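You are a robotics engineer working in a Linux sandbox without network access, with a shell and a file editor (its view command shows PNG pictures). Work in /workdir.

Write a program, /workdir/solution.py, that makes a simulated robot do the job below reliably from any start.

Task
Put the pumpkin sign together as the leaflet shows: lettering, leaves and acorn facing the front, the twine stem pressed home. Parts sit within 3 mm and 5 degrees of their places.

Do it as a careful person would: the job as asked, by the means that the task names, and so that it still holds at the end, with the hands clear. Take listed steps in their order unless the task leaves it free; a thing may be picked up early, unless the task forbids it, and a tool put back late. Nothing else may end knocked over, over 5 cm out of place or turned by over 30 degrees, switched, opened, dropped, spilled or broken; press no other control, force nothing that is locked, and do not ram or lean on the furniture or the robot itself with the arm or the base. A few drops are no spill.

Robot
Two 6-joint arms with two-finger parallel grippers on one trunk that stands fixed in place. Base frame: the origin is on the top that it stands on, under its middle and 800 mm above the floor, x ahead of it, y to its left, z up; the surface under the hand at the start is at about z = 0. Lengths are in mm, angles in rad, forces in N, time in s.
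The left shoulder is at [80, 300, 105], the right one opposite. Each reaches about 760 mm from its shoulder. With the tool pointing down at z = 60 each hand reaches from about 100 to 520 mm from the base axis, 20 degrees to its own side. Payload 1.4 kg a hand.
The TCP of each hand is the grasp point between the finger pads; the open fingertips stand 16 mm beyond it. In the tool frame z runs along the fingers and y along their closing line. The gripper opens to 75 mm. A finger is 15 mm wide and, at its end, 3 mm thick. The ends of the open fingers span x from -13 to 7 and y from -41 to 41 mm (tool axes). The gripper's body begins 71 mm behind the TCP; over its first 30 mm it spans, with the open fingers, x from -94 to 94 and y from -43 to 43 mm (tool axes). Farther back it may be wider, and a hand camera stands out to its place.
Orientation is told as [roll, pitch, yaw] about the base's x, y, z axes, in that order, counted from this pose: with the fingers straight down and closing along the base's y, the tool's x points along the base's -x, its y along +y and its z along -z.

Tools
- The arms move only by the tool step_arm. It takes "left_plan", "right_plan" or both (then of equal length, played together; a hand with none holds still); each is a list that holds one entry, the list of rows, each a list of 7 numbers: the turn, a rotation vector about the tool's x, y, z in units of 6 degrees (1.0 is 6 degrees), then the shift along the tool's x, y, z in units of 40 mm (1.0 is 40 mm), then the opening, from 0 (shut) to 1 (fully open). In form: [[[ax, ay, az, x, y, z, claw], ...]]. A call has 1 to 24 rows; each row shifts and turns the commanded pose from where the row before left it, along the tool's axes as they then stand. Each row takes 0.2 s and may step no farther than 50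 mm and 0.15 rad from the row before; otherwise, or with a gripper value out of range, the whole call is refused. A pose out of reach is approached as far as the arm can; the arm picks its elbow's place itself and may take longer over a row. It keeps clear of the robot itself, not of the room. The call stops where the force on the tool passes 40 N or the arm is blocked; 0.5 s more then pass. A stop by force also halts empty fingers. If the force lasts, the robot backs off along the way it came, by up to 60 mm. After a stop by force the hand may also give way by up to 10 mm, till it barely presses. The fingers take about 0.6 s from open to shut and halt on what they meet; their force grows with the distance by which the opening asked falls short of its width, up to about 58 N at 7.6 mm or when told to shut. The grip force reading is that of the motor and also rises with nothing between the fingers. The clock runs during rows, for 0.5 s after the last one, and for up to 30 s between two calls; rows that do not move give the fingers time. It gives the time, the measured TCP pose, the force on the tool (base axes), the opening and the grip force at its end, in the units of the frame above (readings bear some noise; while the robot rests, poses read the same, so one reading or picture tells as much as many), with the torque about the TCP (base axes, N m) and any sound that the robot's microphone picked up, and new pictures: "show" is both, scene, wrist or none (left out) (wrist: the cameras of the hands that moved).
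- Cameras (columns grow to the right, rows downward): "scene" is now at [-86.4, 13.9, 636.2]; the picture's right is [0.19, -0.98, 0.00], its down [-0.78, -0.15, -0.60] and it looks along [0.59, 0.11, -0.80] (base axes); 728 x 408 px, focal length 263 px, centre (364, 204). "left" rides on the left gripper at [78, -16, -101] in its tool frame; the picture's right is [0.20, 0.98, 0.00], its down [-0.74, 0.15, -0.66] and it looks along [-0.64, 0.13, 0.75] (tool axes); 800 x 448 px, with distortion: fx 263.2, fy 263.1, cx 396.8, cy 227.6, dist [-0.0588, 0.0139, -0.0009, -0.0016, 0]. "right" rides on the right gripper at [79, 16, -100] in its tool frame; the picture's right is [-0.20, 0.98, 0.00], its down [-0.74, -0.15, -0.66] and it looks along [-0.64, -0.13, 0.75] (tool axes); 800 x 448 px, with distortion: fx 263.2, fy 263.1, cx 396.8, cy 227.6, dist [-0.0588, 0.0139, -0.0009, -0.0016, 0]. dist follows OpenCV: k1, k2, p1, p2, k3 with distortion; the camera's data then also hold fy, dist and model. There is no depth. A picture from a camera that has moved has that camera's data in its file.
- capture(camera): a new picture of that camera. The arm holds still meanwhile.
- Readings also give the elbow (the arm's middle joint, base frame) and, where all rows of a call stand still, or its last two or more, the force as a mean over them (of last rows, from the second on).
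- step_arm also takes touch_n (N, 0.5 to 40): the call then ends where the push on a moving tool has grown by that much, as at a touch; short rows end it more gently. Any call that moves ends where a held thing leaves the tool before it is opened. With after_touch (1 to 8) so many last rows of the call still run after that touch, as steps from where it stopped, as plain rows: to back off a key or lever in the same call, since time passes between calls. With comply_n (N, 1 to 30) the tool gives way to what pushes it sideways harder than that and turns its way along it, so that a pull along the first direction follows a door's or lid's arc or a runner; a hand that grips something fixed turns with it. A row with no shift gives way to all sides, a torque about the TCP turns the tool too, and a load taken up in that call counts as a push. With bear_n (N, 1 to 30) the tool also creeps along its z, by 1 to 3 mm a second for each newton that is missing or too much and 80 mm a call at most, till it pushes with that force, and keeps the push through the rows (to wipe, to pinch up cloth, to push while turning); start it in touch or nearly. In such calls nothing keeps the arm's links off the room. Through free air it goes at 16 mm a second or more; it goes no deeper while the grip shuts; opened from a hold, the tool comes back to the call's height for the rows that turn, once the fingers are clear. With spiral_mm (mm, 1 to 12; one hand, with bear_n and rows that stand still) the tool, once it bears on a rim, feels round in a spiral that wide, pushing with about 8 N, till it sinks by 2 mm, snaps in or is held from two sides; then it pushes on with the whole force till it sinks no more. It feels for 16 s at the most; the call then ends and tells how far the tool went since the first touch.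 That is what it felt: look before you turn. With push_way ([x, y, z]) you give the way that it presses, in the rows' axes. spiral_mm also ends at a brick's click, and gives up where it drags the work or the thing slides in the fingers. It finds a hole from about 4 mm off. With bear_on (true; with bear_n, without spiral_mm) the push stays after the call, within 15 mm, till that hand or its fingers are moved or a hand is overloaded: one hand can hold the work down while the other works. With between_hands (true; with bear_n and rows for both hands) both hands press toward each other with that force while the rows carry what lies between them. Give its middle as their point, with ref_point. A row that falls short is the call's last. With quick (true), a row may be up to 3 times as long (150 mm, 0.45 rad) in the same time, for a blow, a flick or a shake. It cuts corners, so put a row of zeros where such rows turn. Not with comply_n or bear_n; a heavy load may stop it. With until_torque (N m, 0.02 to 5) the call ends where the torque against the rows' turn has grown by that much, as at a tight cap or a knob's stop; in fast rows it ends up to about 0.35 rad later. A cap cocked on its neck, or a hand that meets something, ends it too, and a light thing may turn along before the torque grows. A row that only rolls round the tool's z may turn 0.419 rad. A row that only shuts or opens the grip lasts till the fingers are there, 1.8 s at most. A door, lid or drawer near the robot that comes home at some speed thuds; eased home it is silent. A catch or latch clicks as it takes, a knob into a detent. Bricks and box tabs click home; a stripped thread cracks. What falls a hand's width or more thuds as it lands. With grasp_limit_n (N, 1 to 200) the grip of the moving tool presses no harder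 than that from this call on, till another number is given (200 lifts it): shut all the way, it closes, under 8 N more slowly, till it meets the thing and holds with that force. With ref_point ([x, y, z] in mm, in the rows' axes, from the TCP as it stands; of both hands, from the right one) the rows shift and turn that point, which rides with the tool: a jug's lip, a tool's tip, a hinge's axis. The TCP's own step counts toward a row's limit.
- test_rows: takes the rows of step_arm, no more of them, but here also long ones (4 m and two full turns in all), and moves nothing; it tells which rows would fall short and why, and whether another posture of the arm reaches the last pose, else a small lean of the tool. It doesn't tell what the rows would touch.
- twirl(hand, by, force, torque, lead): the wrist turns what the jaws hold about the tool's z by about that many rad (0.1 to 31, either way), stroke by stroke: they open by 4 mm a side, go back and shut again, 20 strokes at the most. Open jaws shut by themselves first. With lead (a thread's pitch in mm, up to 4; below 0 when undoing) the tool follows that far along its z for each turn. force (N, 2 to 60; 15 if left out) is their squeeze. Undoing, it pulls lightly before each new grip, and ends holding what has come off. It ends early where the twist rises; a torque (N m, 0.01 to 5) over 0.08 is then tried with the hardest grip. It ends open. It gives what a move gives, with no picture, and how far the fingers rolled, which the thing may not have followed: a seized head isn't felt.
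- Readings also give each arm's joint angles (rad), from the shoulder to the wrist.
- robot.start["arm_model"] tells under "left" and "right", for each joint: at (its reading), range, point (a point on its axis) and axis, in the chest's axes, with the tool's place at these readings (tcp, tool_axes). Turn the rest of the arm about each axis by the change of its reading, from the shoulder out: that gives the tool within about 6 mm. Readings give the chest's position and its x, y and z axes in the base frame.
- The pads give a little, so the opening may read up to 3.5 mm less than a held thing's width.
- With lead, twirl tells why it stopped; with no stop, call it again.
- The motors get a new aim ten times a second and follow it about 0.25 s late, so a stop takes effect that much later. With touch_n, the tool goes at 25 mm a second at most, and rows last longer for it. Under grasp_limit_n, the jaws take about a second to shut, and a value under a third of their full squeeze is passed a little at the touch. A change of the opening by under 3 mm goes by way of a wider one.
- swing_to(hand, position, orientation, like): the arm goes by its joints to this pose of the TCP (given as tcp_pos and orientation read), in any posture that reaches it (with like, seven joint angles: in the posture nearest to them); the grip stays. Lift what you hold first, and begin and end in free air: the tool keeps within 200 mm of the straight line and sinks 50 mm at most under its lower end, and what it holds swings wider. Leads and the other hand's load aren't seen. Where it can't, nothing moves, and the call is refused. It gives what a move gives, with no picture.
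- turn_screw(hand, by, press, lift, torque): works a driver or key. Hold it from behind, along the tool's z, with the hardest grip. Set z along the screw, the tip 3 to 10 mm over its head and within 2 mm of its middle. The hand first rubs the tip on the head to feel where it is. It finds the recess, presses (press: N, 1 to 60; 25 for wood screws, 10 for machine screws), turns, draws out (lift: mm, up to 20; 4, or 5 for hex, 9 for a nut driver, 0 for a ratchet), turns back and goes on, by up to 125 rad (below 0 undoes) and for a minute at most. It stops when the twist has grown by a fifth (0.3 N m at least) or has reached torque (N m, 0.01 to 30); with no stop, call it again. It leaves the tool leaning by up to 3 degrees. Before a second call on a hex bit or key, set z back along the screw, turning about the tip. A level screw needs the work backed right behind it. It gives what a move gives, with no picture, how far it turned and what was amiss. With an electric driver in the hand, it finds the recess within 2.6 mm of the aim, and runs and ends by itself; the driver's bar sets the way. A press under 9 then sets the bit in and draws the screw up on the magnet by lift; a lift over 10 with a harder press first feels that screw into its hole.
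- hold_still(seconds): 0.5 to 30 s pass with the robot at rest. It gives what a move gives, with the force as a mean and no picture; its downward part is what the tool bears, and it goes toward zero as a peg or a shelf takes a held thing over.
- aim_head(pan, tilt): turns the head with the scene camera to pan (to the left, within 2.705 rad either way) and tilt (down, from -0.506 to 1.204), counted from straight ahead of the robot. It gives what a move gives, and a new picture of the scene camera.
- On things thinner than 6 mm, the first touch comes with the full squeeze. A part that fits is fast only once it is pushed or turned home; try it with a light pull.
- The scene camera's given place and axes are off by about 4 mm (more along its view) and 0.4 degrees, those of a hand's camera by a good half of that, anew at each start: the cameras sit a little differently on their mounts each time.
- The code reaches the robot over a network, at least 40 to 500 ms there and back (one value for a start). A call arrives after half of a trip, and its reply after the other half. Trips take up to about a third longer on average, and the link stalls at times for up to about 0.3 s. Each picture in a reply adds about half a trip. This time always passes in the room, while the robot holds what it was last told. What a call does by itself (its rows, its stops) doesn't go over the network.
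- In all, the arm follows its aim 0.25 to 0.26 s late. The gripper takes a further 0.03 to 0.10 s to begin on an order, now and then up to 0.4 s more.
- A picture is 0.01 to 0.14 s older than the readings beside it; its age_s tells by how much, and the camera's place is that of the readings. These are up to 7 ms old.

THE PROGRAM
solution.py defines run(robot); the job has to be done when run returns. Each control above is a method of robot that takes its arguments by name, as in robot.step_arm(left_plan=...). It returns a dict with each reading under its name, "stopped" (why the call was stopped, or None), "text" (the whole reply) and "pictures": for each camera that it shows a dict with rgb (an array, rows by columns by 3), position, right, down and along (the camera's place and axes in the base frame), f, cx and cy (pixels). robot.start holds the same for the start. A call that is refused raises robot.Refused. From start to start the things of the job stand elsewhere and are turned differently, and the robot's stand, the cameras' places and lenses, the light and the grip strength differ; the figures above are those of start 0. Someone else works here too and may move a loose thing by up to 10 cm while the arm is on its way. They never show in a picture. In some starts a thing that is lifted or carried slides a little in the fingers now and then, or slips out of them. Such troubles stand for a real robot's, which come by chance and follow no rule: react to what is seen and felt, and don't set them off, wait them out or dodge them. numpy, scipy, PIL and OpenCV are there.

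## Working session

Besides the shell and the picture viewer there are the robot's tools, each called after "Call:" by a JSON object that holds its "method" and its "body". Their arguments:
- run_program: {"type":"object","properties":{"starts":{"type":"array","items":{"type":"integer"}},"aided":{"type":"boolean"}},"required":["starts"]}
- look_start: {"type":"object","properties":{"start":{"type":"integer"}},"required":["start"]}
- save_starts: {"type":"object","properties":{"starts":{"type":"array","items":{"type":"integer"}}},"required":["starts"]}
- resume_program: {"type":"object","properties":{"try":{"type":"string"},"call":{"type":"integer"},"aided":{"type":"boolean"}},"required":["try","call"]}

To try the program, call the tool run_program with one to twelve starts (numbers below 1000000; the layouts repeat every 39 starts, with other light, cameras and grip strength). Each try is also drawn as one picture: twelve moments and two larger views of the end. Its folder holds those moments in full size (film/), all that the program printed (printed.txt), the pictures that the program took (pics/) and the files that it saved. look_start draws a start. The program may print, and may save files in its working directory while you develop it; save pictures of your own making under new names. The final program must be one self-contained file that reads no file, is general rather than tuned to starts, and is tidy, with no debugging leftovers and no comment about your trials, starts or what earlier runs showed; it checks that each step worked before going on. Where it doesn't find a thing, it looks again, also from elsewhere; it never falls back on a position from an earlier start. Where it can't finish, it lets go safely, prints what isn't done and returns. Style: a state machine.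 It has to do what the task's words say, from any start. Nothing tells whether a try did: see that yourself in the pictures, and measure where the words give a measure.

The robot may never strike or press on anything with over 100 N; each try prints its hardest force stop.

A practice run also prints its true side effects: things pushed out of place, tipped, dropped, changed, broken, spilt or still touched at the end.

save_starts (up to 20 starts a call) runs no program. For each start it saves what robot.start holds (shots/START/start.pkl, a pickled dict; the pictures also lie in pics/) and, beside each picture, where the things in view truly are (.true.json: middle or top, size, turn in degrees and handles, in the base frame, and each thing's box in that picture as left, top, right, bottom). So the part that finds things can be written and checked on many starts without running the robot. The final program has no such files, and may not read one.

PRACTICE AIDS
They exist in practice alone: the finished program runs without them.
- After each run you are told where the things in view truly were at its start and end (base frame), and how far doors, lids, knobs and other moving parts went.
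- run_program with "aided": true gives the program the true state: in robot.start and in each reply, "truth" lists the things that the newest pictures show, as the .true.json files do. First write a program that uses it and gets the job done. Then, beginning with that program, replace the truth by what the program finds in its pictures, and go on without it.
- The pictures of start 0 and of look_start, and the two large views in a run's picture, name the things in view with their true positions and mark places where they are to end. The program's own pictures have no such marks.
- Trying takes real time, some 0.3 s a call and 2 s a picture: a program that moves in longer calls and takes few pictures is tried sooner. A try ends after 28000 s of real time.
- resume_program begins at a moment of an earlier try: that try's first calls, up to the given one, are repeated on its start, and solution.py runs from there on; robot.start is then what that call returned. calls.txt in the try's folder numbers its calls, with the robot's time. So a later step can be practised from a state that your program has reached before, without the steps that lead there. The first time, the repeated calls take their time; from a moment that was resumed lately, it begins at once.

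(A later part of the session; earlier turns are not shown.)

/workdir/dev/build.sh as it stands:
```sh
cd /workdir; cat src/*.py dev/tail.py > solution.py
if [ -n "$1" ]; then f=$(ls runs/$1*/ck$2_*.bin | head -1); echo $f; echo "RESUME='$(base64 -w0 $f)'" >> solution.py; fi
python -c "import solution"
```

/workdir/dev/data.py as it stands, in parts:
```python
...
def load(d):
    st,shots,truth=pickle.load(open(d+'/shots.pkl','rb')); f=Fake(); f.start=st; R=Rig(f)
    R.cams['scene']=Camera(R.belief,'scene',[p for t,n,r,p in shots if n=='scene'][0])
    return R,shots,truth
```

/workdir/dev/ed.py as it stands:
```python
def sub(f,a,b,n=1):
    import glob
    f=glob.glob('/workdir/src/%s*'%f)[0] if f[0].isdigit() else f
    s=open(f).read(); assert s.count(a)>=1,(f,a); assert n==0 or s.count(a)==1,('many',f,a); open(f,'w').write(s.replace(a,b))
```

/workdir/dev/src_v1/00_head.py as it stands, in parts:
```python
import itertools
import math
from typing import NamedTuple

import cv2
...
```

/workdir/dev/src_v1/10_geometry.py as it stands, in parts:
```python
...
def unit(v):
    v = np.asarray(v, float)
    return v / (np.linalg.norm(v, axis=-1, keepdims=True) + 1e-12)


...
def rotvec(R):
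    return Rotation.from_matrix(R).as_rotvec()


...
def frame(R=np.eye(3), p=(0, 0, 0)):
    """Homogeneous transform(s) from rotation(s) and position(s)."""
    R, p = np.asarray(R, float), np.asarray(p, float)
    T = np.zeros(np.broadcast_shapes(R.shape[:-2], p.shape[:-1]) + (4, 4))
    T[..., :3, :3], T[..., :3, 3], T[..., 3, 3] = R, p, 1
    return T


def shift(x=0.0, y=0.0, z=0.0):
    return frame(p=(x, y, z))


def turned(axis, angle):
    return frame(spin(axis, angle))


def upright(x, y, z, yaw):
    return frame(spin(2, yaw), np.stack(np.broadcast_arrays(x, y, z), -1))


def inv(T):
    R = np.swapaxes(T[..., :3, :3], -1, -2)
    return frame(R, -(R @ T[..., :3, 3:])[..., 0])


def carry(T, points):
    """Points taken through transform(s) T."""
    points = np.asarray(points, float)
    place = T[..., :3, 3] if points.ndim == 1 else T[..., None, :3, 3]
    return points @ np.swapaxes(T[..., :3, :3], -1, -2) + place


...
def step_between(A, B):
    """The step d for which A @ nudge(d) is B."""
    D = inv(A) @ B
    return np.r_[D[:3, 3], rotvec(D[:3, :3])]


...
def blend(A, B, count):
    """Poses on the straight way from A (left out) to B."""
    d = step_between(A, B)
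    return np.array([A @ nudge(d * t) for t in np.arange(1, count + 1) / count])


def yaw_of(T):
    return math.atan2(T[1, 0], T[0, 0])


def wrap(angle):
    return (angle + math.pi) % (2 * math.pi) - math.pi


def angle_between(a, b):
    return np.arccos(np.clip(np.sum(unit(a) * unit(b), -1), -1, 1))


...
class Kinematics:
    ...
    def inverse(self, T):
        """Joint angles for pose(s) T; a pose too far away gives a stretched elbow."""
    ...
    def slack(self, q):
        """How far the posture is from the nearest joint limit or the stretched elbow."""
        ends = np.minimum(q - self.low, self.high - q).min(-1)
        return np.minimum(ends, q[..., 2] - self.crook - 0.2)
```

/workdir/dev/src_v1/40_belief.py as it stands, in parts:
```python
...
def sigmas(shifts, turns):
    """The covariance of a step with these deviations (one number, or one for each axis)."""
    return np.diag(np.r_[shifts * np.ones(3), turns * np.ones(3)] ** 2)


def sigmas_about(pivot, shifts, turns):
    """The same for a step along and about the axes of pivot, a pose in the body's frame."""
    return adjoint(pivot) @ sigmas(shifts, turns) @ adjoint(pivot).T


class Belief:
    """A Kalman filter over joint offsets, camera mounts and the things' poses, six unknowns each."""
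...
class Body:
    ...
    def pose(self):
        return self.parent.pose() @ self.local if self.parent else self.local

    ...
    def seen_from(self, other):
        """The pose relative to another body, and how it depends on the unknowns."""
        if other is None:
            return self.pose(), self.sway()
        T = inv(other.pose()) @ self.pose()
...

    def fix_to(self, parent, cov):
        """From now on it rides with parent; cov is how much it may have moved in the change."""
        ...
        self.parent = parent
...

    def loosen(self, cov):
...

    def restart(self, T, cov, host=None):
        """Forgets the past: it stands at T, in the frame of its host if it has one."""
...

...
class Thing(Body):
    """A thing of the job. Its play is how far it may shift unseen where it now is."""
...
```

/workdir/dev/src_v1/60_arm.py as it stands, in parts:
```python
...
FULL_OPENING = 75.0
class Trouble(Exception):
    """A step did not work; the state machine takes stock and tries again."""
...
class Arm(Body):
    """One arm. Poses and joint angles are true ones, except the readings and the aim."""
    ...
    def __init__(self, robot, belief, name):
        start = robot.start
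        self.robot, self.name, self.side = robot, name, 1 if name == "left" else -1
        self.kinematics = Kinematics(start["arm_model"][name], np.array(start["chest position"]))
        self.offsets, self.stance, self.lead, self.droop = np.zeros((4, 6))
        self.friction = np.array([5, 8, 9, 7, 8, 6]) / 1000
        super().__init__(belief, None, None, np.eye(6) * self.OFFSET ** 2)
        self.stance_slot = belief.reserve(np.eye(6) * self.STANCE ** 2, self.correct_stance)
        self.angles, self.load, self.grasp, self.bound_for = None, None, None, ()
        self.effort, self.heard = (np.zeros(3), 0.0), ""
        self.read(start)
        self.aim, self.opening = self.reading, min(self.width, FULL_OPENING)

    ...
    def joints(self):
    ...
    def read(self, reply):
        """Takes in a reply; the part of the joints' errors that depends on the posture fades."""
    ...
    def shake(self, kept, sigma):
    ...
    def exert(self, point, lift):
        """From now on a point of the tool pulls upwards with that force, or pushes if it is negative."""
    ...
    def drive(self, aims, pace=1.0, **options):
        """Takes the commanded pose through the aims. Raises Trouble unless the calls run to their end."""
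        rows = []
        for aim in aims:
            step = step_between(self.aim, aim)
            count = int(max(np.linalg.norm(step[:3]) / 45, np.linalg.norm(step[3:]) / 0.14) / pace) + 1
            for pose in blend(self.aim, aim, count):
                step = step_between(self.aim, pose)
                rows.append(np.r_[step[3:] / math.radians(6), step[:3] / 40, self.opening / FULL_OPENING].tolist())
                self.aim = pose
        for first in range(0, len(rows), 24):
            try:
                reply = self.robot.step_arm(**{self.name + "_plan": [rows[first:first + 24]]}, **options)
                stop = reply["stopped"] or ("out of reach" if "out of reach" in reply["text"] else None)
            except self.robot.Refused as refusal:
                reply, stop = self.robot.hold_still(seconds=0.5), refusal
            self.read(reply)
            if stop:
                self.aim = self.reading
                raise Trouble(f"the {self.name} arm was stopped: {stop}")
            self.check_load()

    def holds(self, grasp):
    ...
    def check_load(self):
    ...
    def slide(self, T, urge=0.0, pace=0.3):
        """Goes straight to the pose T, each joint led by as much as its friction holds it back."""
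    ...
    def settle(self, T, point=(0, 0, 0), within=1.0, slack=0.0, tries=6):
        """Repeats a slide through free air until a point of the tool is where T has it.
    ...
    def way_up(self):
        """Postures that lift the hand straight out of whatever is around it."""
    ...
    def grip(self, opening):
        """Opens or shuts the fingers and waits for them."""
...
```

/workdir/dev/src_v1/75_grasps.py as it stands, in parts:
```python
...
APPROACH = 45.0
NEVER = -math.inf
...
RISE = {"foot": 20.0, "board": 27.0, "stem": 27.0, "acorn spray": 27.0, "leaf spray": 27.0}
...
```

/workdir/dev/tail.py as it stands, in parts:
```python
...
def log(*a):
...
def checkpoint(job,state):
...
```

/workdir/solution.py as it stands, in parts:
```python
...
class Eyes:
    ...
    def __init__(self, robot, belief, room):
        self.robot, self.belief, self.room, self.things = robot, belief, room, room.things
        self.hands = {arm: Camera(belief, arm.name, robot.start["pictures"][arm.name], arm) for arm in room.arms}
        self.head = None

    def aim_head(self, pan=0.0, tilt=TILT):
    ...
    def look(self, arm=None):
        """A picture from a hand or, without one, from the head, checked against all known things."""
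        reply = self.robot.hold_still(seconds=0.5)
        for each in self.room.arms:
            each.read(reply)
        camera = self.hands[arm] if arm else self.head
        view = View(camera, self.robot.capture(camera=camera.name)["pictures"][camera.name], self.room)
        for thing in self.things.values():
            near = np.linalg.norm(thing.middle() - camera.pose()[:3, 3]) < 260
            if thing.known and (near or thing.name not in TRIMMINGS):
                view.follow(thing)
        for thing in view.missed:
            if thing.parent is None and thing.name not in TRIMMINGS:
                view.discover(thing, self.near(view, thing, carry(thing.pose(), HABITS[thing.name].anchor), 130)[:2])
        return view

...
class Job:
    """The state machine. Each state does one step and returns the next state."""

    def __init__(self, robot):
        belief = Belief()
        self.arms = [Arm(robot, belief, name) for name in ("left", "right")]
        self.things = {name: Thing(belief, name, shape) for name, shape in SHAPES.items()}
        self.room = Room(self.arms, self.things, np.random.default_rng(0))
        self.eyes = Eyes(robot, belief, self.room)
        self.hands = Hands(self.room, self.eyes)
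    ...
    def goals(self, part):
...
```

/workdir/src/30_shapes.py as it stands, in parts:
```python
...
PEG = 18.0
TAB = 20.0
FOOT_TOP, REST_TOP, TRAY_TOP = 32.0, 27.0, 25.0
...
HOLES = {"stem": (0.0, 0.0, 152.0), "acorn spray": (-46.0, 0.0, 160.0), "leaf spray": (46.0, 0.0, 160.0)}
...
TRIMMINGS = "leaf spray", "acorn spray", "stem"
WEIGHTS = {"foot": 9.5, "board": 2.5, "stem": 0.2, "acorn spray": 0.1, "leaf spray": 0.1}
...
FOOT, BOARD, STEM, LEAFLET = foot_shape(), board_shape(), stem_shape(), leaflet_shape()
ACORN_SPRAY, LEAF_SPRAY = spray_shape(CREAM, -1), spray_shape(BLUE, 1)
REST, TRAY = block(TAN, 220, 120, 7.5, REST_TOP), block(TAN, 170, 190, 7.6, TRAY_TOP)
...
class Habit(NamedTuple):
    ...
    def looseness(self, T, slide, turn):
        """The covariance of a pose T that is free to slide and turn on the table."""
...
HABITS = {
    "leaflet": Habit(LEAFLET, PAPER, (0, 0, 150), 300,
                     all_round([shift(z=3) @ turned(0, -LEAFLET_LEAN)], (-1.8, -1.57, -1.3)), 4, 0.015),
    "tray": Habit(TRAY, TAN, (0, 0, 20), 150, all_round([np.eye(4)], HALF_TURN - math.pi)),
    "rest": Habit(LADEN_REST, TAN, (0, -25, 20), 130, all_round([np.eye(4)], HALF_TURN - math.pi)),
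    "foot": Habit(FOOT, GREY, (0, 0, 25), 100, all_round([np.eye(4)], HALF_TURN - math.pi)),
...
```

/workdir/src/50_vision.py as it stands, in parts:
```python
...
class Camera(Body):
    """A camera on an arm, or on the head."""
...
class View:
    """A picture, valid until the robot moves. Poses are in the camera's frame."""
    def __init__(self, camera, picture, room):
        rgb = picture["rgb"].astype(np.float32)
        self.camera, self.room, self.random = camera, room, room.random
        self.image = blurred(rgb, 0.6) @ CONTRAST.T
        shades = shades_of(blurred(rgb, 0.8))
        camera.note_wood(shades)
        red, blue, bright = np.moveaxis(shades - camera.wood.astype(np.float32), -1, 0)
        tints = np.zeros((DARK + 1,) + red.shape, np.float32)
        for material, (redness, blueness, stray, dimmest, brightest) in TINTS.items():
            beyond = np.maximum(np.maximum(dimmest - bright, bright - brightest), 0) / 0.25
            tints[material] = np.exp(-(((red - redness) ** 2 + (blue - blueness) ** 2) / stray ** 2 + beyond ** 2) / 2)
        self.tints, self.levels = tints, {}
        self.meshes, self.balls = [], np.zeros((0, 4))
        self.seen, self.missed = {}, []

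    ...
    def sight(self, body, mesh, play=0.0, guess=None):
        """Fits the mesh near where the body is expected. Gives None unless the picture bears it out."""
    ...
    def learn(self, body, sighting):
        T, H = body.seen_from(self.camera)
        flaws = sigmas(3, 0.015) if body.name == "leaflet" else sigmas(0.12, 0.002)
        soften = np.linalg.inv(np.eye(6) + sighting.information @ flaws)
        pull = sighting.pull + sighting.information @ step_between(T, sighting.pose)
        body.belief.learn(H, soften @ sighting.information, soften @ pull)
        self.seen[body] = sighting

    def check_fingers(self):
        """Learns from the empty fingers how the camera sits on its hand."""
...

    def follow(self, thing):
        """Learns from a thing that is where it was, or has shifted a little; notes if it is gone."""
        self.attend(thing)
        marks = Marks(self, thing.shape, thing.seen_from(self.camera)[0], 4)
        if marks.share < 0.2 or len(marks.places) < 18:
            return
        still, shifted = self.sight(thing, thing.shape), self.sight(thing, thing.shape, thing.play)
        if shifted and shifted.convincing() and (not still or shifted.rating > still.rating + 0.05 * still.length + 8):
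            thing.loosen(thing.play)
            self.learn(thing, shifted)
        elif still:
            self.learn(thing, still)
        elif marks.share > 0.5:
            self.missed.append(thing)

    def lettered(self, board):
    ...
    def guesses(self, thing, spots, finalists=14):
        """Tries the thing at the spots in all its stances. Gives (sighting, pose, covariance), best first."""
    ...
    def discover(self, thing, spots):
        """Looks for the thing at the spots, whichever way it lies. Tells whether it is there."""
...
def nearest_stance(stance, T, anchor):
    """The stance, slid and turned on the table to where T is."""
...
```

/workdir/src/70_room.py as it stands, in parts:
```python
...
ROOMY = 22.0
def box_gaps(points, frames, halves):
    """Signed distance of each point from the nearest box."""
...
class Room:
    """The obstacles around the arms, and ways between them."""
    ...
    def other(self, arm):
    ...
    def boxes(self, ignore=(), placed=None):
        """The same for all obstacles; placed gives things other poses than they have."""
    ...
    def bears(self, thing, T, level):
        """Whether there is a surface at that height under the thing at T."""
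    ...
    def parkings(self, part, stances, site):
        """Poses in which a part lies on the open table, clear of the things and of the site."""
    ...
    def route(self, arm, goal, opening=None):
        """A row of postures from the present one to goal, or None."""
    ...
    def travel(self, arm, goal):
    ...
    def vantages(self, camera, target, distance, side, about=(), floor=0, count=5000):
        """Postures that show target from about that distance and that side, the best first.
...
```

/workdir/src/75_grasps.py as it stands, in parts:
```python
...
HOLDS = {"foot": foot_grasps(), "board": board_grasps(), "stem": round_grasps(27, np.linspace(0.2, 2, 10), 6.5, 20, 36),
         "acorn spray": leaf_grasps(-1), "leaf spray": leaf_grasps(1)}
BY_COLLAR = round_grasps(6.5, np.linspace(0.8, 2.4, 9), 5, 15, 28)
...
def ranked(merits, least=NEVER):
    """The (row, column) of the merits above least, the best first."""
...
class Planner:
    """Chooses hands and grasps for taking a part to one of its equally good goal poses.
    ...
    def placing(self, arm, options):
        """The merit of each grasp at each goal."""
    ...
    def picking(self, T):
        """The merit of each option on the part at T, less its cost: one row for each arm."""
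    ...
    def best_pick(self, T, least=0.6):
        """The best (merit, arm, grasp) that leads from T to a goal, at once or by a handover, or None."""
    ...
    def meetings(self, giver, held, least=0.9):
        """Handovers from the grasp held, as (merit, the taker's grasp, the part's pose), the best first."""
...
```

```bash
cd /workdir && cat > src/80_eyes.py <<'E'


# ---------------------------------------------------------------- looking about

STOWED = np.array([0.6, -0.55, 1.45, 1.3, 0, 0])
TILT = 0.97
FROM_ABOVE = (-0.5, 0, 1), (0.3, 0, 1)


class Eyes:
    """Takes the cameras to where they see things, and keeps the belief up to date."""

    def __init__(self, robot, belief, room):
        self.robot, self.belief, self.room, self.things = robot, belief, room, room.things
        self.hands = {arm: Camera(belief, arm.name, robot.start["pictures"][arm.name], arm) for arm in room.arms}
        self.head = None

    def aim_head(self):
        self.head = Camera(self.belief, "scene", self.robot.aim_head(pan=0.0, tilt=TILT)["pictures"]["scene"])

    def look(self, arm=None):
        """A picture from a hand or, without one, from the head, checked against all known things."""
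        if any(each.stirred for each in self.room.arms):
            reply = self.robot.hold_still(seconds=0.5)
            for each in self.room.arms:
                each.read(reply)
                each.stirred = False
                each.check_load()
        camera = self.hands[arm] if arm else self.head
        view = View(camera, self.robot.capture(camera=camera.name)["pictures"][camera.name], self.room)
        for thing in self.things.values():
            near = np.linalg.norm(thing.middle() - camera.pose()[:3, 3]) < 280
            if not thing.known or (thing.name in TRIMMINGS and not near) or not view.follow(thing, thing.play):
                continue
            if isinstance(thing.parent, Arm):
                view.follow(thing, 6 * thing.play)
            elif thing.parent is None and thing.name not in TRIMMINGS:
                view.discover(thing, self.near(view, thing, carry(thing.pose(), HABITS[thing.name].anchor), 130)[:2])
        return view

    @staticmethod
    def near(view, thing, place, within):
        """The spots of the thing's colour on rays that pass near a place."""
        spots, eye = view.spots(thing, 20), view.camera.pose()[:3, 3]
        return spots[np.linalg.norm(np.cross(unit(spots - eye), place - eye), axis=1) < within]

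    def stow(self, arm):
        posture = STOWED * (arm.side, 1, 1, 1, 1, 1)
        if not arm.load and np.abs(arm.joints() - posture).max() > 0.1:
            self.room.travel(arm, posture)

    def station(self, arm, target, distance, sides, about=()):
        """Takes a hand's camera to where it sees target from one of the sides. Tells whether it could."""
        floor = 0 if all(thing.known for thing in self.things.values()) else 55
        for side in sides:
            for posture in self.room.vantages(self.hands[arm], target, distance, np.array(side), about, floor)[:4]:
                path = self.room.route(arm, posture)
                if path:
                    arm.follow(path)
                    arm.grip(0)
                    return True
        return False

    def visit(self, target, distance, sides, about=(), arms=None):
        """A view of target from the nearer hand that is free, or None."""
        for arm in sorted(arms or self.room.arms, key=lambda arm: arm.side * (40 - target[1])):
            if not arm.load:
                self.stow(self.room.other(arm))
                if self.station(arm, target, distance, sides, about):
                    return self.look(arm)
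        return None

    def confirm(self, thing, arms=None):
        """Whether a close look from one side or another shows the thing where it is thought to be."""
        for sides in FROM_ABOVE, ((-0.4, 0.7, 1), (0.4, 0.7, 1)), ((-0.4, -0.7, 1), (0.4, -0.7, 1)):
            view = self.visit(thing.middle(), 175 if thing.name in TRIMMINGS else 260, sides, (thing, thing.parent), arms)
            if view and thing in view.seen:
                return True
        return False

    def overviews(self, hints):
        """Views of the work place: from the head, then from the hands, of the hints and ever farther afield."""
        for arm in self.room.arms:
            self.stow(arm)
        yield self.look()
        tray = self.things["tray"]
        middle = tray.middle() if tray.known else np.array([300, -150, 0])
        stops = [(hint * (1, 1, 0), (-0.2, 0, 1)) for hint in hints]
        stops += [(middle + offset, side) for offset, side in (
            ((70, 0, 0), (-0.2, 0, 1)), ((120, -140, 0), (-0.3, 0.3, 1)), ((40, 170, 0), (-0.2, 0, 1)),
            ((-110, 0, 0), (0, 0.4, 1)), ((220, -90, 0), (-0.4, -0.4, 1)), ((60, 420, 0), (-0.4, -0.2, 1)),
            ((0, -190, 0), (-0.4, -0.3, 1)))]
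        for place, side in stops:
            view = self.visit(place, 320, [side], (tray,))
            if view:
                yield view

    def find(self, things, hints=()):
        """Looks all over the work place for those of the things that are not known."""
        tried = {thing: [] for thing in things}
        for view in self.overviews(hints):
            leads = []
            for thing in (thing for thing in things if not thing.known):
                if thing.name in TRIMMINGS:
                    leads += self.leads(view, thing)[:2]
                else:
                    view.discover(thing, view.spots(thing, 3))
            for _, place, thing in sorted(leads, key=lambda lead: -lead[0]):
                if not thing.known and all(np.linalg.norm((place - other)[:2]) > 25 for other in tried[thing]):
                    tried[thing].append(place)
                    self.inspect(thing, place)
            if all(thing.known for thing in things):
                return
        raise Trouble("not to be seen: " + ", ".join(thing.name for thing in things if not thing.known))

    @staticmethod
    def leads(view, thing):
        """Where a distant view suggests that a trimming lies: (likeness, place, thing), the best first."""
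        leads = []
        for spot in view.spots(thing, 5):
            for sighting, _, _ in view.guesses(thing, [spot], 4)[:1]:
                if sighting.rating > 0.02 * sighting.length and sighting.share > 0.4:
                    place = carry(view.camera.pose() @ sighting.pose, HABITS[thing.name].anchor)
                    leads.append((sighting.rating / sighting.length, place, thing))
        return sorted(leads, key=lambda lead: -lead[0])

    def inspect(self, thing, place):
        """Takes close-ups of a place until two in a row agree on how a trimming lies there."""
        tray, misses, thing.known = self.things["tray"], 0, False
        log("inspect", thing.name, place)
        for side in (-0.6, 0, 1), (-0.4, -0.7, 1), (-0.4, 0.7, 1), (0.1, 0, 1), (-1.2, 0, 1):
            before = thing.middle() if thing.known else None
            view = self.visit(place, 175, [side], (thing, tray))
            if view is None:
                continue
            if before is None:
                view.discover(thing, self.near(view, thing, place, 80)[:2])
            if thing not in view.seen:
                misses += 1
                if misses > 2 * thing.known + 1:
                    break
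            elif before is not None and np.linalg.norm(before - thing.middle()) < 12:
                if self.room.bears(thing, thing.pose(), TRAY_TOP) and thing.middle()[2] > TRAY_TOP:
                    thing.fix_to(tray, sigmas(0.1, 0.001))
                return True
            else:
                place = thing.middle()
        thing.known = False
        return False
E
cat > src/85_hands.py <<'E'


# ---------------------------------------------------------------- handling

class Hands:
    """Picks parts up, passes them over and sets them down."""

    def __init__(self, room, eyes):
        self.room, self.eyes = room, eyes

    def reach(self, arm, T):
        self.room.travel(arm, arm.kinematics.inverse(T))

    def take(self, arm, part, grasp):
        """Closes in on the part, correcting by sight, and shuts the fingers on it."""
        planned = part.pose()
        arm.grip(grasp.opening)
        self.reach(arm, planned @ grasp.pose @ shift(z=-APPROACH))
        for back in 22, 8:
            view = self.eyes.look(arm)
            if part in view.missed and not isinstance(part.parent, Arm) and part in self.eyes.look(arm).missed:
                raise Trouble(f"the {part.name} is not where it was")
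            if np.linalg.norm(carry(planned, part.shape.middle) - part.middle()) > 15:
                raise Trouble(f"the {part.name} has moved")
            arm.settle(part.pose() @ grasp.pose @ shift(z=-back), within=1.5, slack=2, tries=3)
        arm.settle(part.pose() @ grasp.pose, within=1.2, tries=4)
        miss = step_between(part.pose() @ grasp.pose, arm.pose())
        if np.linalg.norm(miss[:3]) > 6:
            raise Trouble(f"the {arm.name} hand does not get to the {part.name}")
        arm.grip(0)
        log("take", arm.name, part.name, "width", arm.width, grasp.width, "miss", miss)
        if not arm.holds(grasp):
            arm.grip(grasp.opening)
            raise Trouble(f"the {arm.name} hand has not caught the {part.name}")

    @staticmethod
    def hold(arm, part, grasp):
        """Notes that the part now rides in this hand."""
        part.restart(inv(grasp.pose), sigmas_about(grasp.pose, (1.5, 1, 1.5), 0.05), arm)
        part.play = sigmas_about(grasp.pose, (2.5, 1, 2.5), (0.08, 0.15, 0.08))
        arm.load, arm.grasp = part, grasp

    @staticmethod
    def let_go(arm):
        """Takes the strain out of the arm and opens the fingers."""
        arm.exert(np.zeros(3), 0)
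        arm.slide(arm.pose())
        arm.load = None
        arm.grip(arm.grasp.opening)

    @staticmethod
    def back_off(arm):
        start = arm.pose()
        for back in 12, APPROACH:
            arm.slide(start @ shift(z=-back))

    def lift(self, arm):
        part, start = arm.load, arm.pose()
        arm.exert(carry(part.local, part.shape.middle), WEIGHTS[part.name])
        for height in np.arange(4, RISE[part.name], 8):
            arm.slide(shift(z=height) @ start)
        arm.settle(shift(z=RISE[part.name] + 2) @ start, within=2.5, slack=9, tries=3)
        log("lifted", (arm.pose() - start)[:3, 3], arm.force, arm.width)

    def grab(self, arm, part, grasp):
        self.eyes.stow(self.room.other(arm))
        self.take(arm, part, grasp)
        self.hold(arm, part, grasp)

    def hand_over(self, giver, grasp, T):
        part, taker = giver.load, self.room.other(giver)
        self.eyes.stow(taker)
        self.reach(giver, T @ inv(part.local))
        giver.settle(T @ inv(part.local), within=3, tries=2)
        self.eyes.look(giver)
        faces = [unit(way * T[:3, 1] + 0.5 * Z - 0.3 * (T @ grasp.pose)[:3, 2]) for way in (1, -1)]
        for sides in sorted(faces, key=lambda face: -face[2]), [-(T @ grasp.pose)[:3, 2]], [Z]:
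            distance = 260 if part.name == "board" else 150
            if self.eyes.station(taker, part.middle(), distance, sides, (part,)) and part in self.eyes.look(taker).seen:
                break
        self.take(taker, part, grasp)
        self.let_go(giver)
        self.hold(taker, part, grasp)
        taker.exert(carry(part.local, part.shape.middle), WEIGHTS[part.name])
        self.back_off(giver)
        self.eyes.look(giver)
        self.eyes.look(taker)

    def set_down(self, arm, T):
        """Puts what the hand holds on the table, at T."""
        part, habit = arm.load, HABITS[arm.load.name]
        self.reach(arm, shift(z=RISE[part.name]) @ T @ inv(part.local))
        self.eyes.look(arm)
        arm.settle(shift(z=7) @ T @ inv(part.local), part.local[:3, 3], 2, tries=3)
        arm.slide(shift(z=-1) @ T @ inv(part.local), pace=0.1)
        arm.exert(arm.effort[0], -0.5)
        arm.slide(shift(z=-3) @ T @ inv(part.local), pace=0.1)
        log("set down", step_between(T, part.pose()), arm.force)
        self.let_go(arm)
        T = nearest_stance(T, part.pose(), habit.anchor)
        part.restart(T, habit.looseness(T, 4, 0.06))
        part.play = habit.looseness(T, 6, 0.12)
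        self.back_off(arm)
        self.eyes.look(arm)

    def twist(self, arm, T):
        """Turns a held trimming in the hole that it stands in, until it stands as T does."""
        part, start = arm.load, arm.load.pose()
        turn = wrap(yaw_of(T) - yaw_of(start))
        for angle in np.linspace(0, turn, int(abs(turn) / 0.2) + 2)[1:]:
            arm.slide(shift(z=1) @ start @ turned(2, angle) @ inv(part.local))
        self.let_go(arm)
        habit = HABITS[part.name]
        T = nearest_stance(T, part.pose(), (0, 0, 0))
        part.restart(T, habit.looseness(T, 2, 0.1))
        part.play = habit.looseness(T, 6, 0.12)
        self.back_off(arm)
        self.eyes.look(arm)

    def disengage(self, arm):
        """Brings a hand clear of what it was at, and lets go of the idea of a load that has slipped out."""
        part, arm.bound_for = arm.load, ()
        if part and not arm.holds(arm.grasp):
            part.fix_to(None, part.play)
            part.known, arm.load = False, None
        arm.exert(arm.effort[0], WEIGHTS[part.name] if arm.load else 0)
        if not arm.load and arm.width > arm.opening + 1.5:
            arm.grip(min(arm.width + 16, FULL_OPENING))
        here, gap = arm.pose(), self.room.gap(arm, arm.joints())
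        ways = [here @ shift(z=-APPROACH), shift(z=30) @ here, shift(z=15) @ here]
        for T in ways[bool(arm.load):] if gap < ROOMY or part else ():
            q = arm.kinematics.inverse(T)
            if arm.kinematics.slack(q) > 0.02 and self.room.gap(arm, q) > min(gap - 2, ROOMY):
                arm.slide(blend(here, T, 3)[0])
                arm.slide(T)
                break


class Fitting:
    """Puts a held part's peg or tab into its host, where it rests at seat. The other hand watches."""

    def __init__(self, hands, arm, host, seat):
        self.hands, self.eyes, self.arm, self.host, self.seat = hands, hands.eyes, arm, host, seat
        self.part, self.watcher = arm.load, hands.room.other(arm)
        self.is_board = self.part.name == "board"
        self.depth, self.tip = (TAB, np.zeros(3)) if self.is_board else (PEG, -PEG * Z)

    def tool(self, height, aside=(0, 0)):
        """The tool's pose that has the part so high above its seat."""
        return self.host.pose() @ shift(*aside, height) @ self.seat @ inv(self.part.local)

    def offset(self):
        """Where the tip is, counted from where it is to end."""
        return carry(self.part.seen_from(self.host)[0], self.tip) - carry(self.seat, self.tip)

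    def watch(self):
        """Looks through both hands' cameras. Gives the things that either has seen."""
        seen = {*self.eyes.look(self.watcher).seen, *self.eyes.look(self.arm).seen}
        log("   at", self.offset(), np.degrees(step_between(self.seat, self.part.seen_from(self.host)[0])[3:]), self.arm.force)
        return seen

    def post_watcher(self):
        """Finds the watcher a place from which it sees both the part and the host."""
        arm, side = self.arm, self.watcher.side
        arm.bound_for = arm.kinematics.inverse(np.array([self.tool(0), self.tool(0) @ shift(z=-APPROACH)]))
        mouth = carry(self.host.pose() @ self.seat, self.tip + (self.depth + 12) * Z)
        sides = [(1, 0, 0.7), (1, 0.7 * side, 0.8), (-1, 0, 0.5), (-0.6, side, 0.7)]
        for first in range(len(sides)):
            if not self.eyes.station(self.watcher, mouth, 200 if self.is_board else 135, sides[first:], (self.host, self.part)):
                break
            log("watcher", self.eyes.hands[self.watcher].pose()[:3, 3] - mouth)
            if {self.part, self.host} <= set(self.eyes.look(self.watcher).seen):
                break
        arm.bound_for = ()

    def approach(self):
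        self.eyes.stow(self.watcher)
        self.eyes.look()
        above = self.tool(self.depth + 22)
        self.hands.reach(self.arm, above)
        self.arm.settle(above, within=3, slack=5, tries=2)
        self.post_watcher()
        if self.is_board:
            self.eyes.look()
        if self.part not in self.watch():
            raise Trouble(f"the {self.part.name} is not to be seen in the hand")
        if np.linalg.norm(self.offset()[:2]) > 25:
            raise Trouble(f"the {self.host.name} has moved")
        self.arm.settle(self.tool(self.depth + 11), carry(self.part.local, self.tip), 1.5, 3, 3)
        self.watch()

    def enter(self, aside):
        """Lines up just over the mouth and goes down, feeling about if it does not sink in at once."""
        arm = self.arm
        for _ in range(3):
            arm.settle(self.tool(self.depth + 2.5, aside), carry(self.part.local, self.tip), 0.6, 2.5)
            self.watch()
            if np.linalg.norm(self.offset()[:2] - aside) < 0.8:
                break
        for sunk in 0, 3, 6, 9:
            arm.slide(self.tool(self.depth - sunk, aside))
            log("  down", sunk, self.offset(), arm.force)
        for way in np.array([(0, 1), (0, -1), (1, 0), (-1, 0), (1, 1.6), (-1, -1.6), (-1, 1.6), (1, -1.6)]):
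            if self.offset()[2] < self.depth - 5.5:
                break
            arm.slide(self.tool(self.depth - 9, aside + 1.5 * way))
            log("  feel", way, self.offset(), arm.force)
        self.touched()
        return self.offset()[2] < self.depth - 4

    def touched(self):
        """Looks afresh, since contact may have shifted the part in the fingers."""
        self.arm.shake(1, 0.002)
        self.part.loosen(self.part.play / 9)
        self.watch()

    def insert(self):
        self.approach()
        for aside in np.array([(0, 0), (0, 0), (0, 0.8), (0, -0.8), (1, 0), (-1, 0), (0, 1.6), (0, -1.6)]):
            if self.enter(aside):
                break
        else:
            raise Trouble(f"the {self.part.name} does not go in")
        for height in np.arange(self.depth - 11, 2, -3):
            self.arm.slide(self.tool(height))
            log("  in", height, self.offset(), self.arm.force)

    def press(self):
        """Squares the part up, pushes it home ever harder, and lets go."""
        arm, part, arm.heard = self.arm, self.part, ""
        self.touched()
        arm.slide(self.tool(2))
        for force in (4, 8) if self.is_board else (3, 7, 12, 18):
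            arm.exert(carry(part.local, self.tip), -force)
            arm.slide(self.tool(0))
            log("  push", force, self.offset(), arm.force)
            self.touched()
            if arm.heard and force > 5 and self.offset()[2] < 1:
                break
        self.hands.let_go(arm)
        part.play = sigmas_about(frame(p=self.tip + self.depth / 2 * Z), (1, 1, 3), (0.04, 0.04, 0.02 if self.is_board else 0.2))
        part.restart(self.seat, part.play / 4, self.host)
        self.hands.back_off(arm)
        self.watch()
E
cat > src/90_job.py <<'E'


# ---------------------------------------------------------------- the job

SHAPES = {"tray": TRAY, "foot": FOOT, "rest": REST, "board": BOARD, "leaf spray": LEAF_SPRAY,
          "acorn spray": ACORN_SPRAY, "stem": STEM, "leaflet": LEAFLET}
ORDER = "foot", "board", "stem", "acorn spray", "leaf spray"
FACING_FRONT = -math.pi / 2
MOST_TROUBLES = 14


class Job:
    """The state machine. Each state does one step and returns the next state."""

    def __init__(self, robot):
        belief = Belief()
        self.arms = [Arm(robot, belief, name) for name in ("left", "right")]
        self.things = {name: Thing(belief, name, shape) for name, shape in SHAPES.items()}
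        self.room = Room(self.arms, self.things, np.random.default_rng(0))
        self.eyes = Eyes(robot, belief, self.room)
        self.hands = Hands(self.room, self.eyes)
        self.parts = [self.things[name] for name in ORDER]
        self.foot, self.board = self.parts[:2]
        self.site, self.part, self.stopover, self.reviewed = None, None, None, False
        self.detours, self.adjustments = Counter(), Counter()

    def run(self, first=None):
        state, troubles = first or self.wake, 0
        while state:
            checkpoint(self, state)
            try:
                state = state()
            except Trouble as trouble:
                print(trouble)
                log("TROUBLE", trouble)
                troubles += 1
                state = self.recover if troubles < MOST_TROUBLES else self.give_up if troubles < MOST_TROUBLES + 3 else None
        left = [part.name for part in self.parts if not self.in_place(part)]
        print("Not in place: " + ", ".join(left) if left else "The sign is put together.")

    # ------------------------------------------------------------ where the parts belong

    def host(self, part):
        return self.foot if part is self.board else self.board

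    def seats(self, part):
        """The part's poses on its host that are right."""
        if part is self.board:
            return [shift(z=FOOT_TOP - TAB) @ turned(2, math.pi * (self.foot.pose()[0, 1] < 0))]
        turns = np.arange(12) * math.pi / 6 if part.name == "stem" else [0]
        return [shift(*HOLES[part.name]) @ turned(2, turn) for turn in turns]

    def planner(self, part):
        """Plans for the part's way to the sign, as that stands or is going to stand."""
        if part is self.foot:
            return Planner(self.room, part, [self.site, self.site @ turned(2, math.pi)])
        host, scene = self.host(part), {}
        if host is self.board and host.parent is not self.foot:
            scene = {self.foot: self.site, self.board: self.site @ shift(z=FOOT_TOP - TAB)}
        return Planner(self.room, part, [scene.get(host, host.pose()) @ seat for seat in self.seats(part)], scene)

    def in_place(self, part):
        if not part.known or isinstance(part.parent, Arm) or self.site is None:
            return False
        if part is self.foot:
            T = inv(self.site) @ part.pose()
            return self.board.parent is part or (np.linalg.norm(T[:2, 3]) < 14 and abs(T[1, 0]) < 0.12)
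        if part.parent is not self.host(part):
            return False
        T = inv(self.seats(part)[0]) @ part.local
        turn = angle_between(T[:3, 2], Z) if part.name == "stem" else np.linalg.norm(rotvec(T[:3, :3]))
        log("   misfit", part.name, T[:3, 3], math.degrees(turn))
        return np.linalg.norm(T[:3, 3]) < 2.3 and turn < math.radians(4)

    def in_the_way(self, part):
        """Whether a trimming lies on the site, or the sign there would put it out of reach."""
        if part.parent or self.board.parent is self.foot or self.detours[part] >= 3:
            return False
        gap = box_gaps(carry(part.pose(), part.shape.dots), self.site @ FOOT.boxes, FOOT.halves).min()
        return gap < 12 or (gap < 160 and not self.planner(part).best_pick(part.pose(), 1.2))

    def locate(self, part):
        """Makes sure where the part is; the board may stand in either slot."""
        if part.known and self.eyes.confirm(part):
            return
        hint, part.known = part.middle(), False
        for host in (self.things["rest"], self.foot) if part is self.board else ():
            part.play = sigmas((1, 0.5, 0.5), (0.04, 0.01, 0.01))
            part.restart(self.seats(part)[0] if host is self.foot else shift(z=REST_TOP - TAB), part.play, host)
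            part.known = True
            if self.eyes.confirm(part):
                return
            part.known = False
        if part.name not in TRIMMINGS or not self.eyes.inspect(part, hint * (1, 1, 0) + 20 * Z):
            self.eyes.find([part], [hint])

    # ------------------------------------------------------------ the states

    def wake(self):
        self.eyes.aim_head()
        for arm in self.arms:
            arm.follow(arm.way_up() + [STOWED * (arm.side, 1, 1, 1, 1, 1)])
            self.eyes.look(arm).check_fingers()
            arm.grip(0)
        return self.survey

    def survey(self):
        """Finds everything, and a site between the arms where both can work on the sign."""
        self.eyes.find([self.things[name] for name in ("foot", "tray", "rest", "leaflet")])
        self.locate(self.board)
        trimmings = [self.things[name] for name in TRIMMINGS]
        self.eyes.find(trimmings)
        sites = upright(np.arange(130, 400, 10), 0, 0, np.full(27, FACING_FRONT))
        dots = carry(sites, FOOT.dots)
        fixed, loose = (box_gaps(dots, *self.room.boxes((self.foot, *others))).min(1) for others in (trimmings, ()))
        self.site = sites[np.argmax(np.minimum(fixed, 25) + np.clip(loose, 0, 25) / 5 - np.abs(sites[:, 0, 3] - 260) / 20)]
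        log("site", self.site[:3, 3])
        return self.choose

    def choose(self):
        """Takes the parts in the leaflet's order, once nothing lies in the way."""
        if self.site is None:
            return self.survey if self.eyes.head else self.wake
        if any(arm.load for arm in self.arms):
            return self.deliver
        self.stopover = None
        for part in self.parts:
            if not part.known:
                self.locate(part)
        self.part = next((part for part in self.parts[2:] if self.in_the_way(part)), None)
        if self.part:
            return self.move_aside
        self.part = next((part for part in self.parts if not self.in_place(part) and self.adjustments[part] < 3), None)
        if self.part is None:
            return self.finish if self.reviewed else self.review
        self.reviewed = False
        return self.adjust if self.part is not self.foot and self.part.parent is self.host(self.part) else self.fetch

    def grab(self, arm, grasp):
        if self.eyes.last_hand is not arm:
            self.eyes.visit(self.part.middle(), 220, FROM_ABOVE, (self.part, self.part.parent), [arm])
        self.hands.grab(arm, self.part, grasp)

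    def fetch(self):
        part = self.part
        self.locate(part)
        pick = self.planner(part).best_pick(part.pose())
        log("pick", pick and (pick[0], pick[1].name, pick[2].width))
        if part.name in TRIMMINGS and self.detours[part] < 3 and (pick is None or pick[0] < 1.5 - 0.5 * self.detours[part]):
            return self.move_aside
        if pick is None:
            raise Trouble(f"there is no way to pick up the {part.name}")
        self.grab(*pick[1:])
        self.hands.lift(pick[1])
        self.eyes.look(pick[1])
        return self.deliver

    def move_aside(self):
        """Turns a trimming in its hole or lays it elsewhere, so that it can be had; or else its neighbour."""
        part = self.part
        self.detours[part] += 1
        self.locate(part)
        T, planner = part.pose(), self.planner(part)
        stands = T[2, 2] > 0.98 and T[2, 3] > PEG
        places = T @ turned(2, np.outer((0.5, 0.9, 1.2, 1.5), (1, -1)).ravel()) if stands else self.room.parkings(part, [T], self.site)
        detour = planner.detour(Planner(self.room, part, [T]).picking(T), places, planner)
        log("detour", detour and (detour[0].name, detour[1].width, detour[2][:3, 3]))
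        if detour is None:
            near = [other for other in self.parts[2:] if other is not part and other.parent is None
                    and np.linalg.norm(other.middle() - part.middle()) < 110 and self.detours[other] < 3]
            self.part = near[0] if near else part
            return self.move_aside if near else self.choose
        arm, grasp, place = detour
        self.grab(arm, grasp)
        if stands:
            self.hands.twist(arm, place)
            return self.choose
        self.stopover = place
        self.hands.lift(arm)
        return self.deliver

    def deliver(self):
        """Takes the held part one step on: to its place, to the other hand or to a stopover."""
        part, arm = self.part, self.part.parent
        if self.stopover is not None:
            self.hands.set_down(arm, self.stopover)
            return self.choose
        planner, held = self.planner(part), arm.grasp._replace(pose=inv(part.local))
        merits = np.maximum(planner.placing(arm, [held]), planner.placing(arm, [arm.grasp]) - 1)[:, 0]
        log("deliver", merits.max())
        for _, grasp, T in planner.meetings(arm, held, max(0.9, merits.max() + HANDOVER)) if part is not self.foot else ():
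            if self.room.route(arm, arm.kinematics.inverse(T @ held.pose)):
                self.hands.hand_over(arm, grasp, T)
                return self.deliver
        if merits.max() == NEVER:
            self.put_away(arm)
            raise Trouble(f"the {part.name} cannot be put in place as it is held")
        if part is self.foot:
            self.hands.set_down(arm, planner.goals[merits.argmax()])
            return self.choose
        fitting = Fitting(self.hands, arm, self.host(part), self.seats(part)[merits.argmax()])
        fitting.insert()
        fitting.press()
        return self.choose

    def put_away(self, arm):
        """Frees the hand: the board goes back to its rest, another part to an open place on the table."""
        part = arm.load
        if part is self.board:
            fitting = Fitting(self.hands, arm, self.things["rest"], shift(z=REST_TOP - TAB))
            fitting.insert()
            fitting.press()
            return
        places = self.room.parkings(part, HABITS[part.name].stances, self.site)
        places = places[arm.kinematics.slack(arm.kinematics.inverse(places @ inv(part.local))) > 0.15][:60]
        merits = Planner(self.room, part, [part.pose()]).merits
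        ratings = [merits(arm, T, [arm.grasp])[0] for T in places]
        if max(ratings, default=NEVER) == NEVER:
            raise Trouble(f"there is no place to lay the {part.name}")
        self.hands.set_down(arm, places[np.argmax(ratings)])

    def adjust(self):
        """Takes hold again of a part that is in its hole but does not sit right, and presses it home."""
        part = self.part
        self.locate(part)
        if self.in_place(part) or part.parent is not self.host(part):
            return self.choose
        self.adjustments[part] += 1
        planner = Planner(self.room, part, [part.pose()])
        hand, k = ranked(planner.picking(part.pose())[:, :len(planner.holds)])[0:1][0]
        seat = min(self.seats(part), key=lambda seat: abs(wrap(yaw_of(seat) - yaw_of(part.local))))
        self.grab(self.arms[hand], planner.holds[k])
        fitting = Fitting(self.hands, self.arms[hand], self.host(part), seat)
        fitting.post_watcher()
        fitting.press()
        return self.choose

    def review(self):
        """Looks the finished sign over."""
        for part in self.parts[1:]:
            part.loosen(part.play / 4)
            self.locate(part)
        self.reviewed = True
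        return self.choose

    def recover(self):
        for arm in self.arms:
            self.hands.disengage(arm)
        return self.choose

    def give_up(self):
        for arm in self.arms:
            self.hands.disengage(arm)
            if arm.load:
                self.put_away(arm)
        return self.finish

    def finish(self):
        for arm in self.arms:
            self.eyes.stow(arm)


def run(robot):
    Job(robot).run()
E
cat dev/ed.py
python - <<'E'
exec(open('/workdir/dev/ed.py').read())
sub('00','import math\n','import math\nfrom collections import Counter\n')
sub('80','        self.head = None\n','        self.head, self.last_hand = None, None\n')
sub('80','        camera = self.hands[arm] if arm else self.head\n','        camera, self.last_hand = self.hands[arm] if arm else self.head, arm or self.last_hand\n')
sub('50','''    def follow(self, thing):
        """Learns from a thing that is where it was, or has shifted a little; notes if it is gone."""
''','''    def follow(self, thing, play):
        """Learns from a thing that is where it was, or has shifted within play. Tells whether it is missed."""
''')
sub('50','''len(marks.places) < 18:
            return
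        still, shifted = self.sight(thing, thing.shape), self.sight(thing, thing.shape, thing.play)''','''len(marks.places) < 18:
            return False
        still, shifted = self.sight(thing, thing.shape), self.sight(thing, thing.shape, play)''')
sub('50','            thing.loosen(thing.play)\n            self.learn(thing, shifted)','            thing.loosen(play)\n            self.learn(thing, shifted)')
sub('50','            self.missed.append(thing)\n','            self.missed.add(thing)\n        return thing in self.missed\n')
sub('50','self.seen, self.missed = {}, []','self.seen, self.missed = {}, set()')
sub('50','        self.seen[body] = sighting\n','        self.seen[body] = sighting\n        self.missed.discard(body)\n')
sub('60','        self.effort, self.heard = (np.zeros(3), 0.0), ""','        self.effort, self.heard, self.stirred = (np.zeros(3), 0.0), "", True')
sub('60','        rows = []\n        for aim in aims:','        rows, self.stirred = [], True\n        for aim in aims:')
E
sed -i 's/^MOST_TROUBLES = 14/MOST_TROUBLES = 6/' src/90_job.py
sh dev/build.sh
```

```text
def sub(f,a,b,n=1):
    import glob
    f=glob.glob('/workdir/src/%s*'%f)[0] if f[0].isdigit() else f
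    s=open(f).read(); assert s.count(a)>=1,(f,a); assert n==0 or s.count(a)==1,('many',f,a); open(f,'w').write(s.replace(a,b))
```

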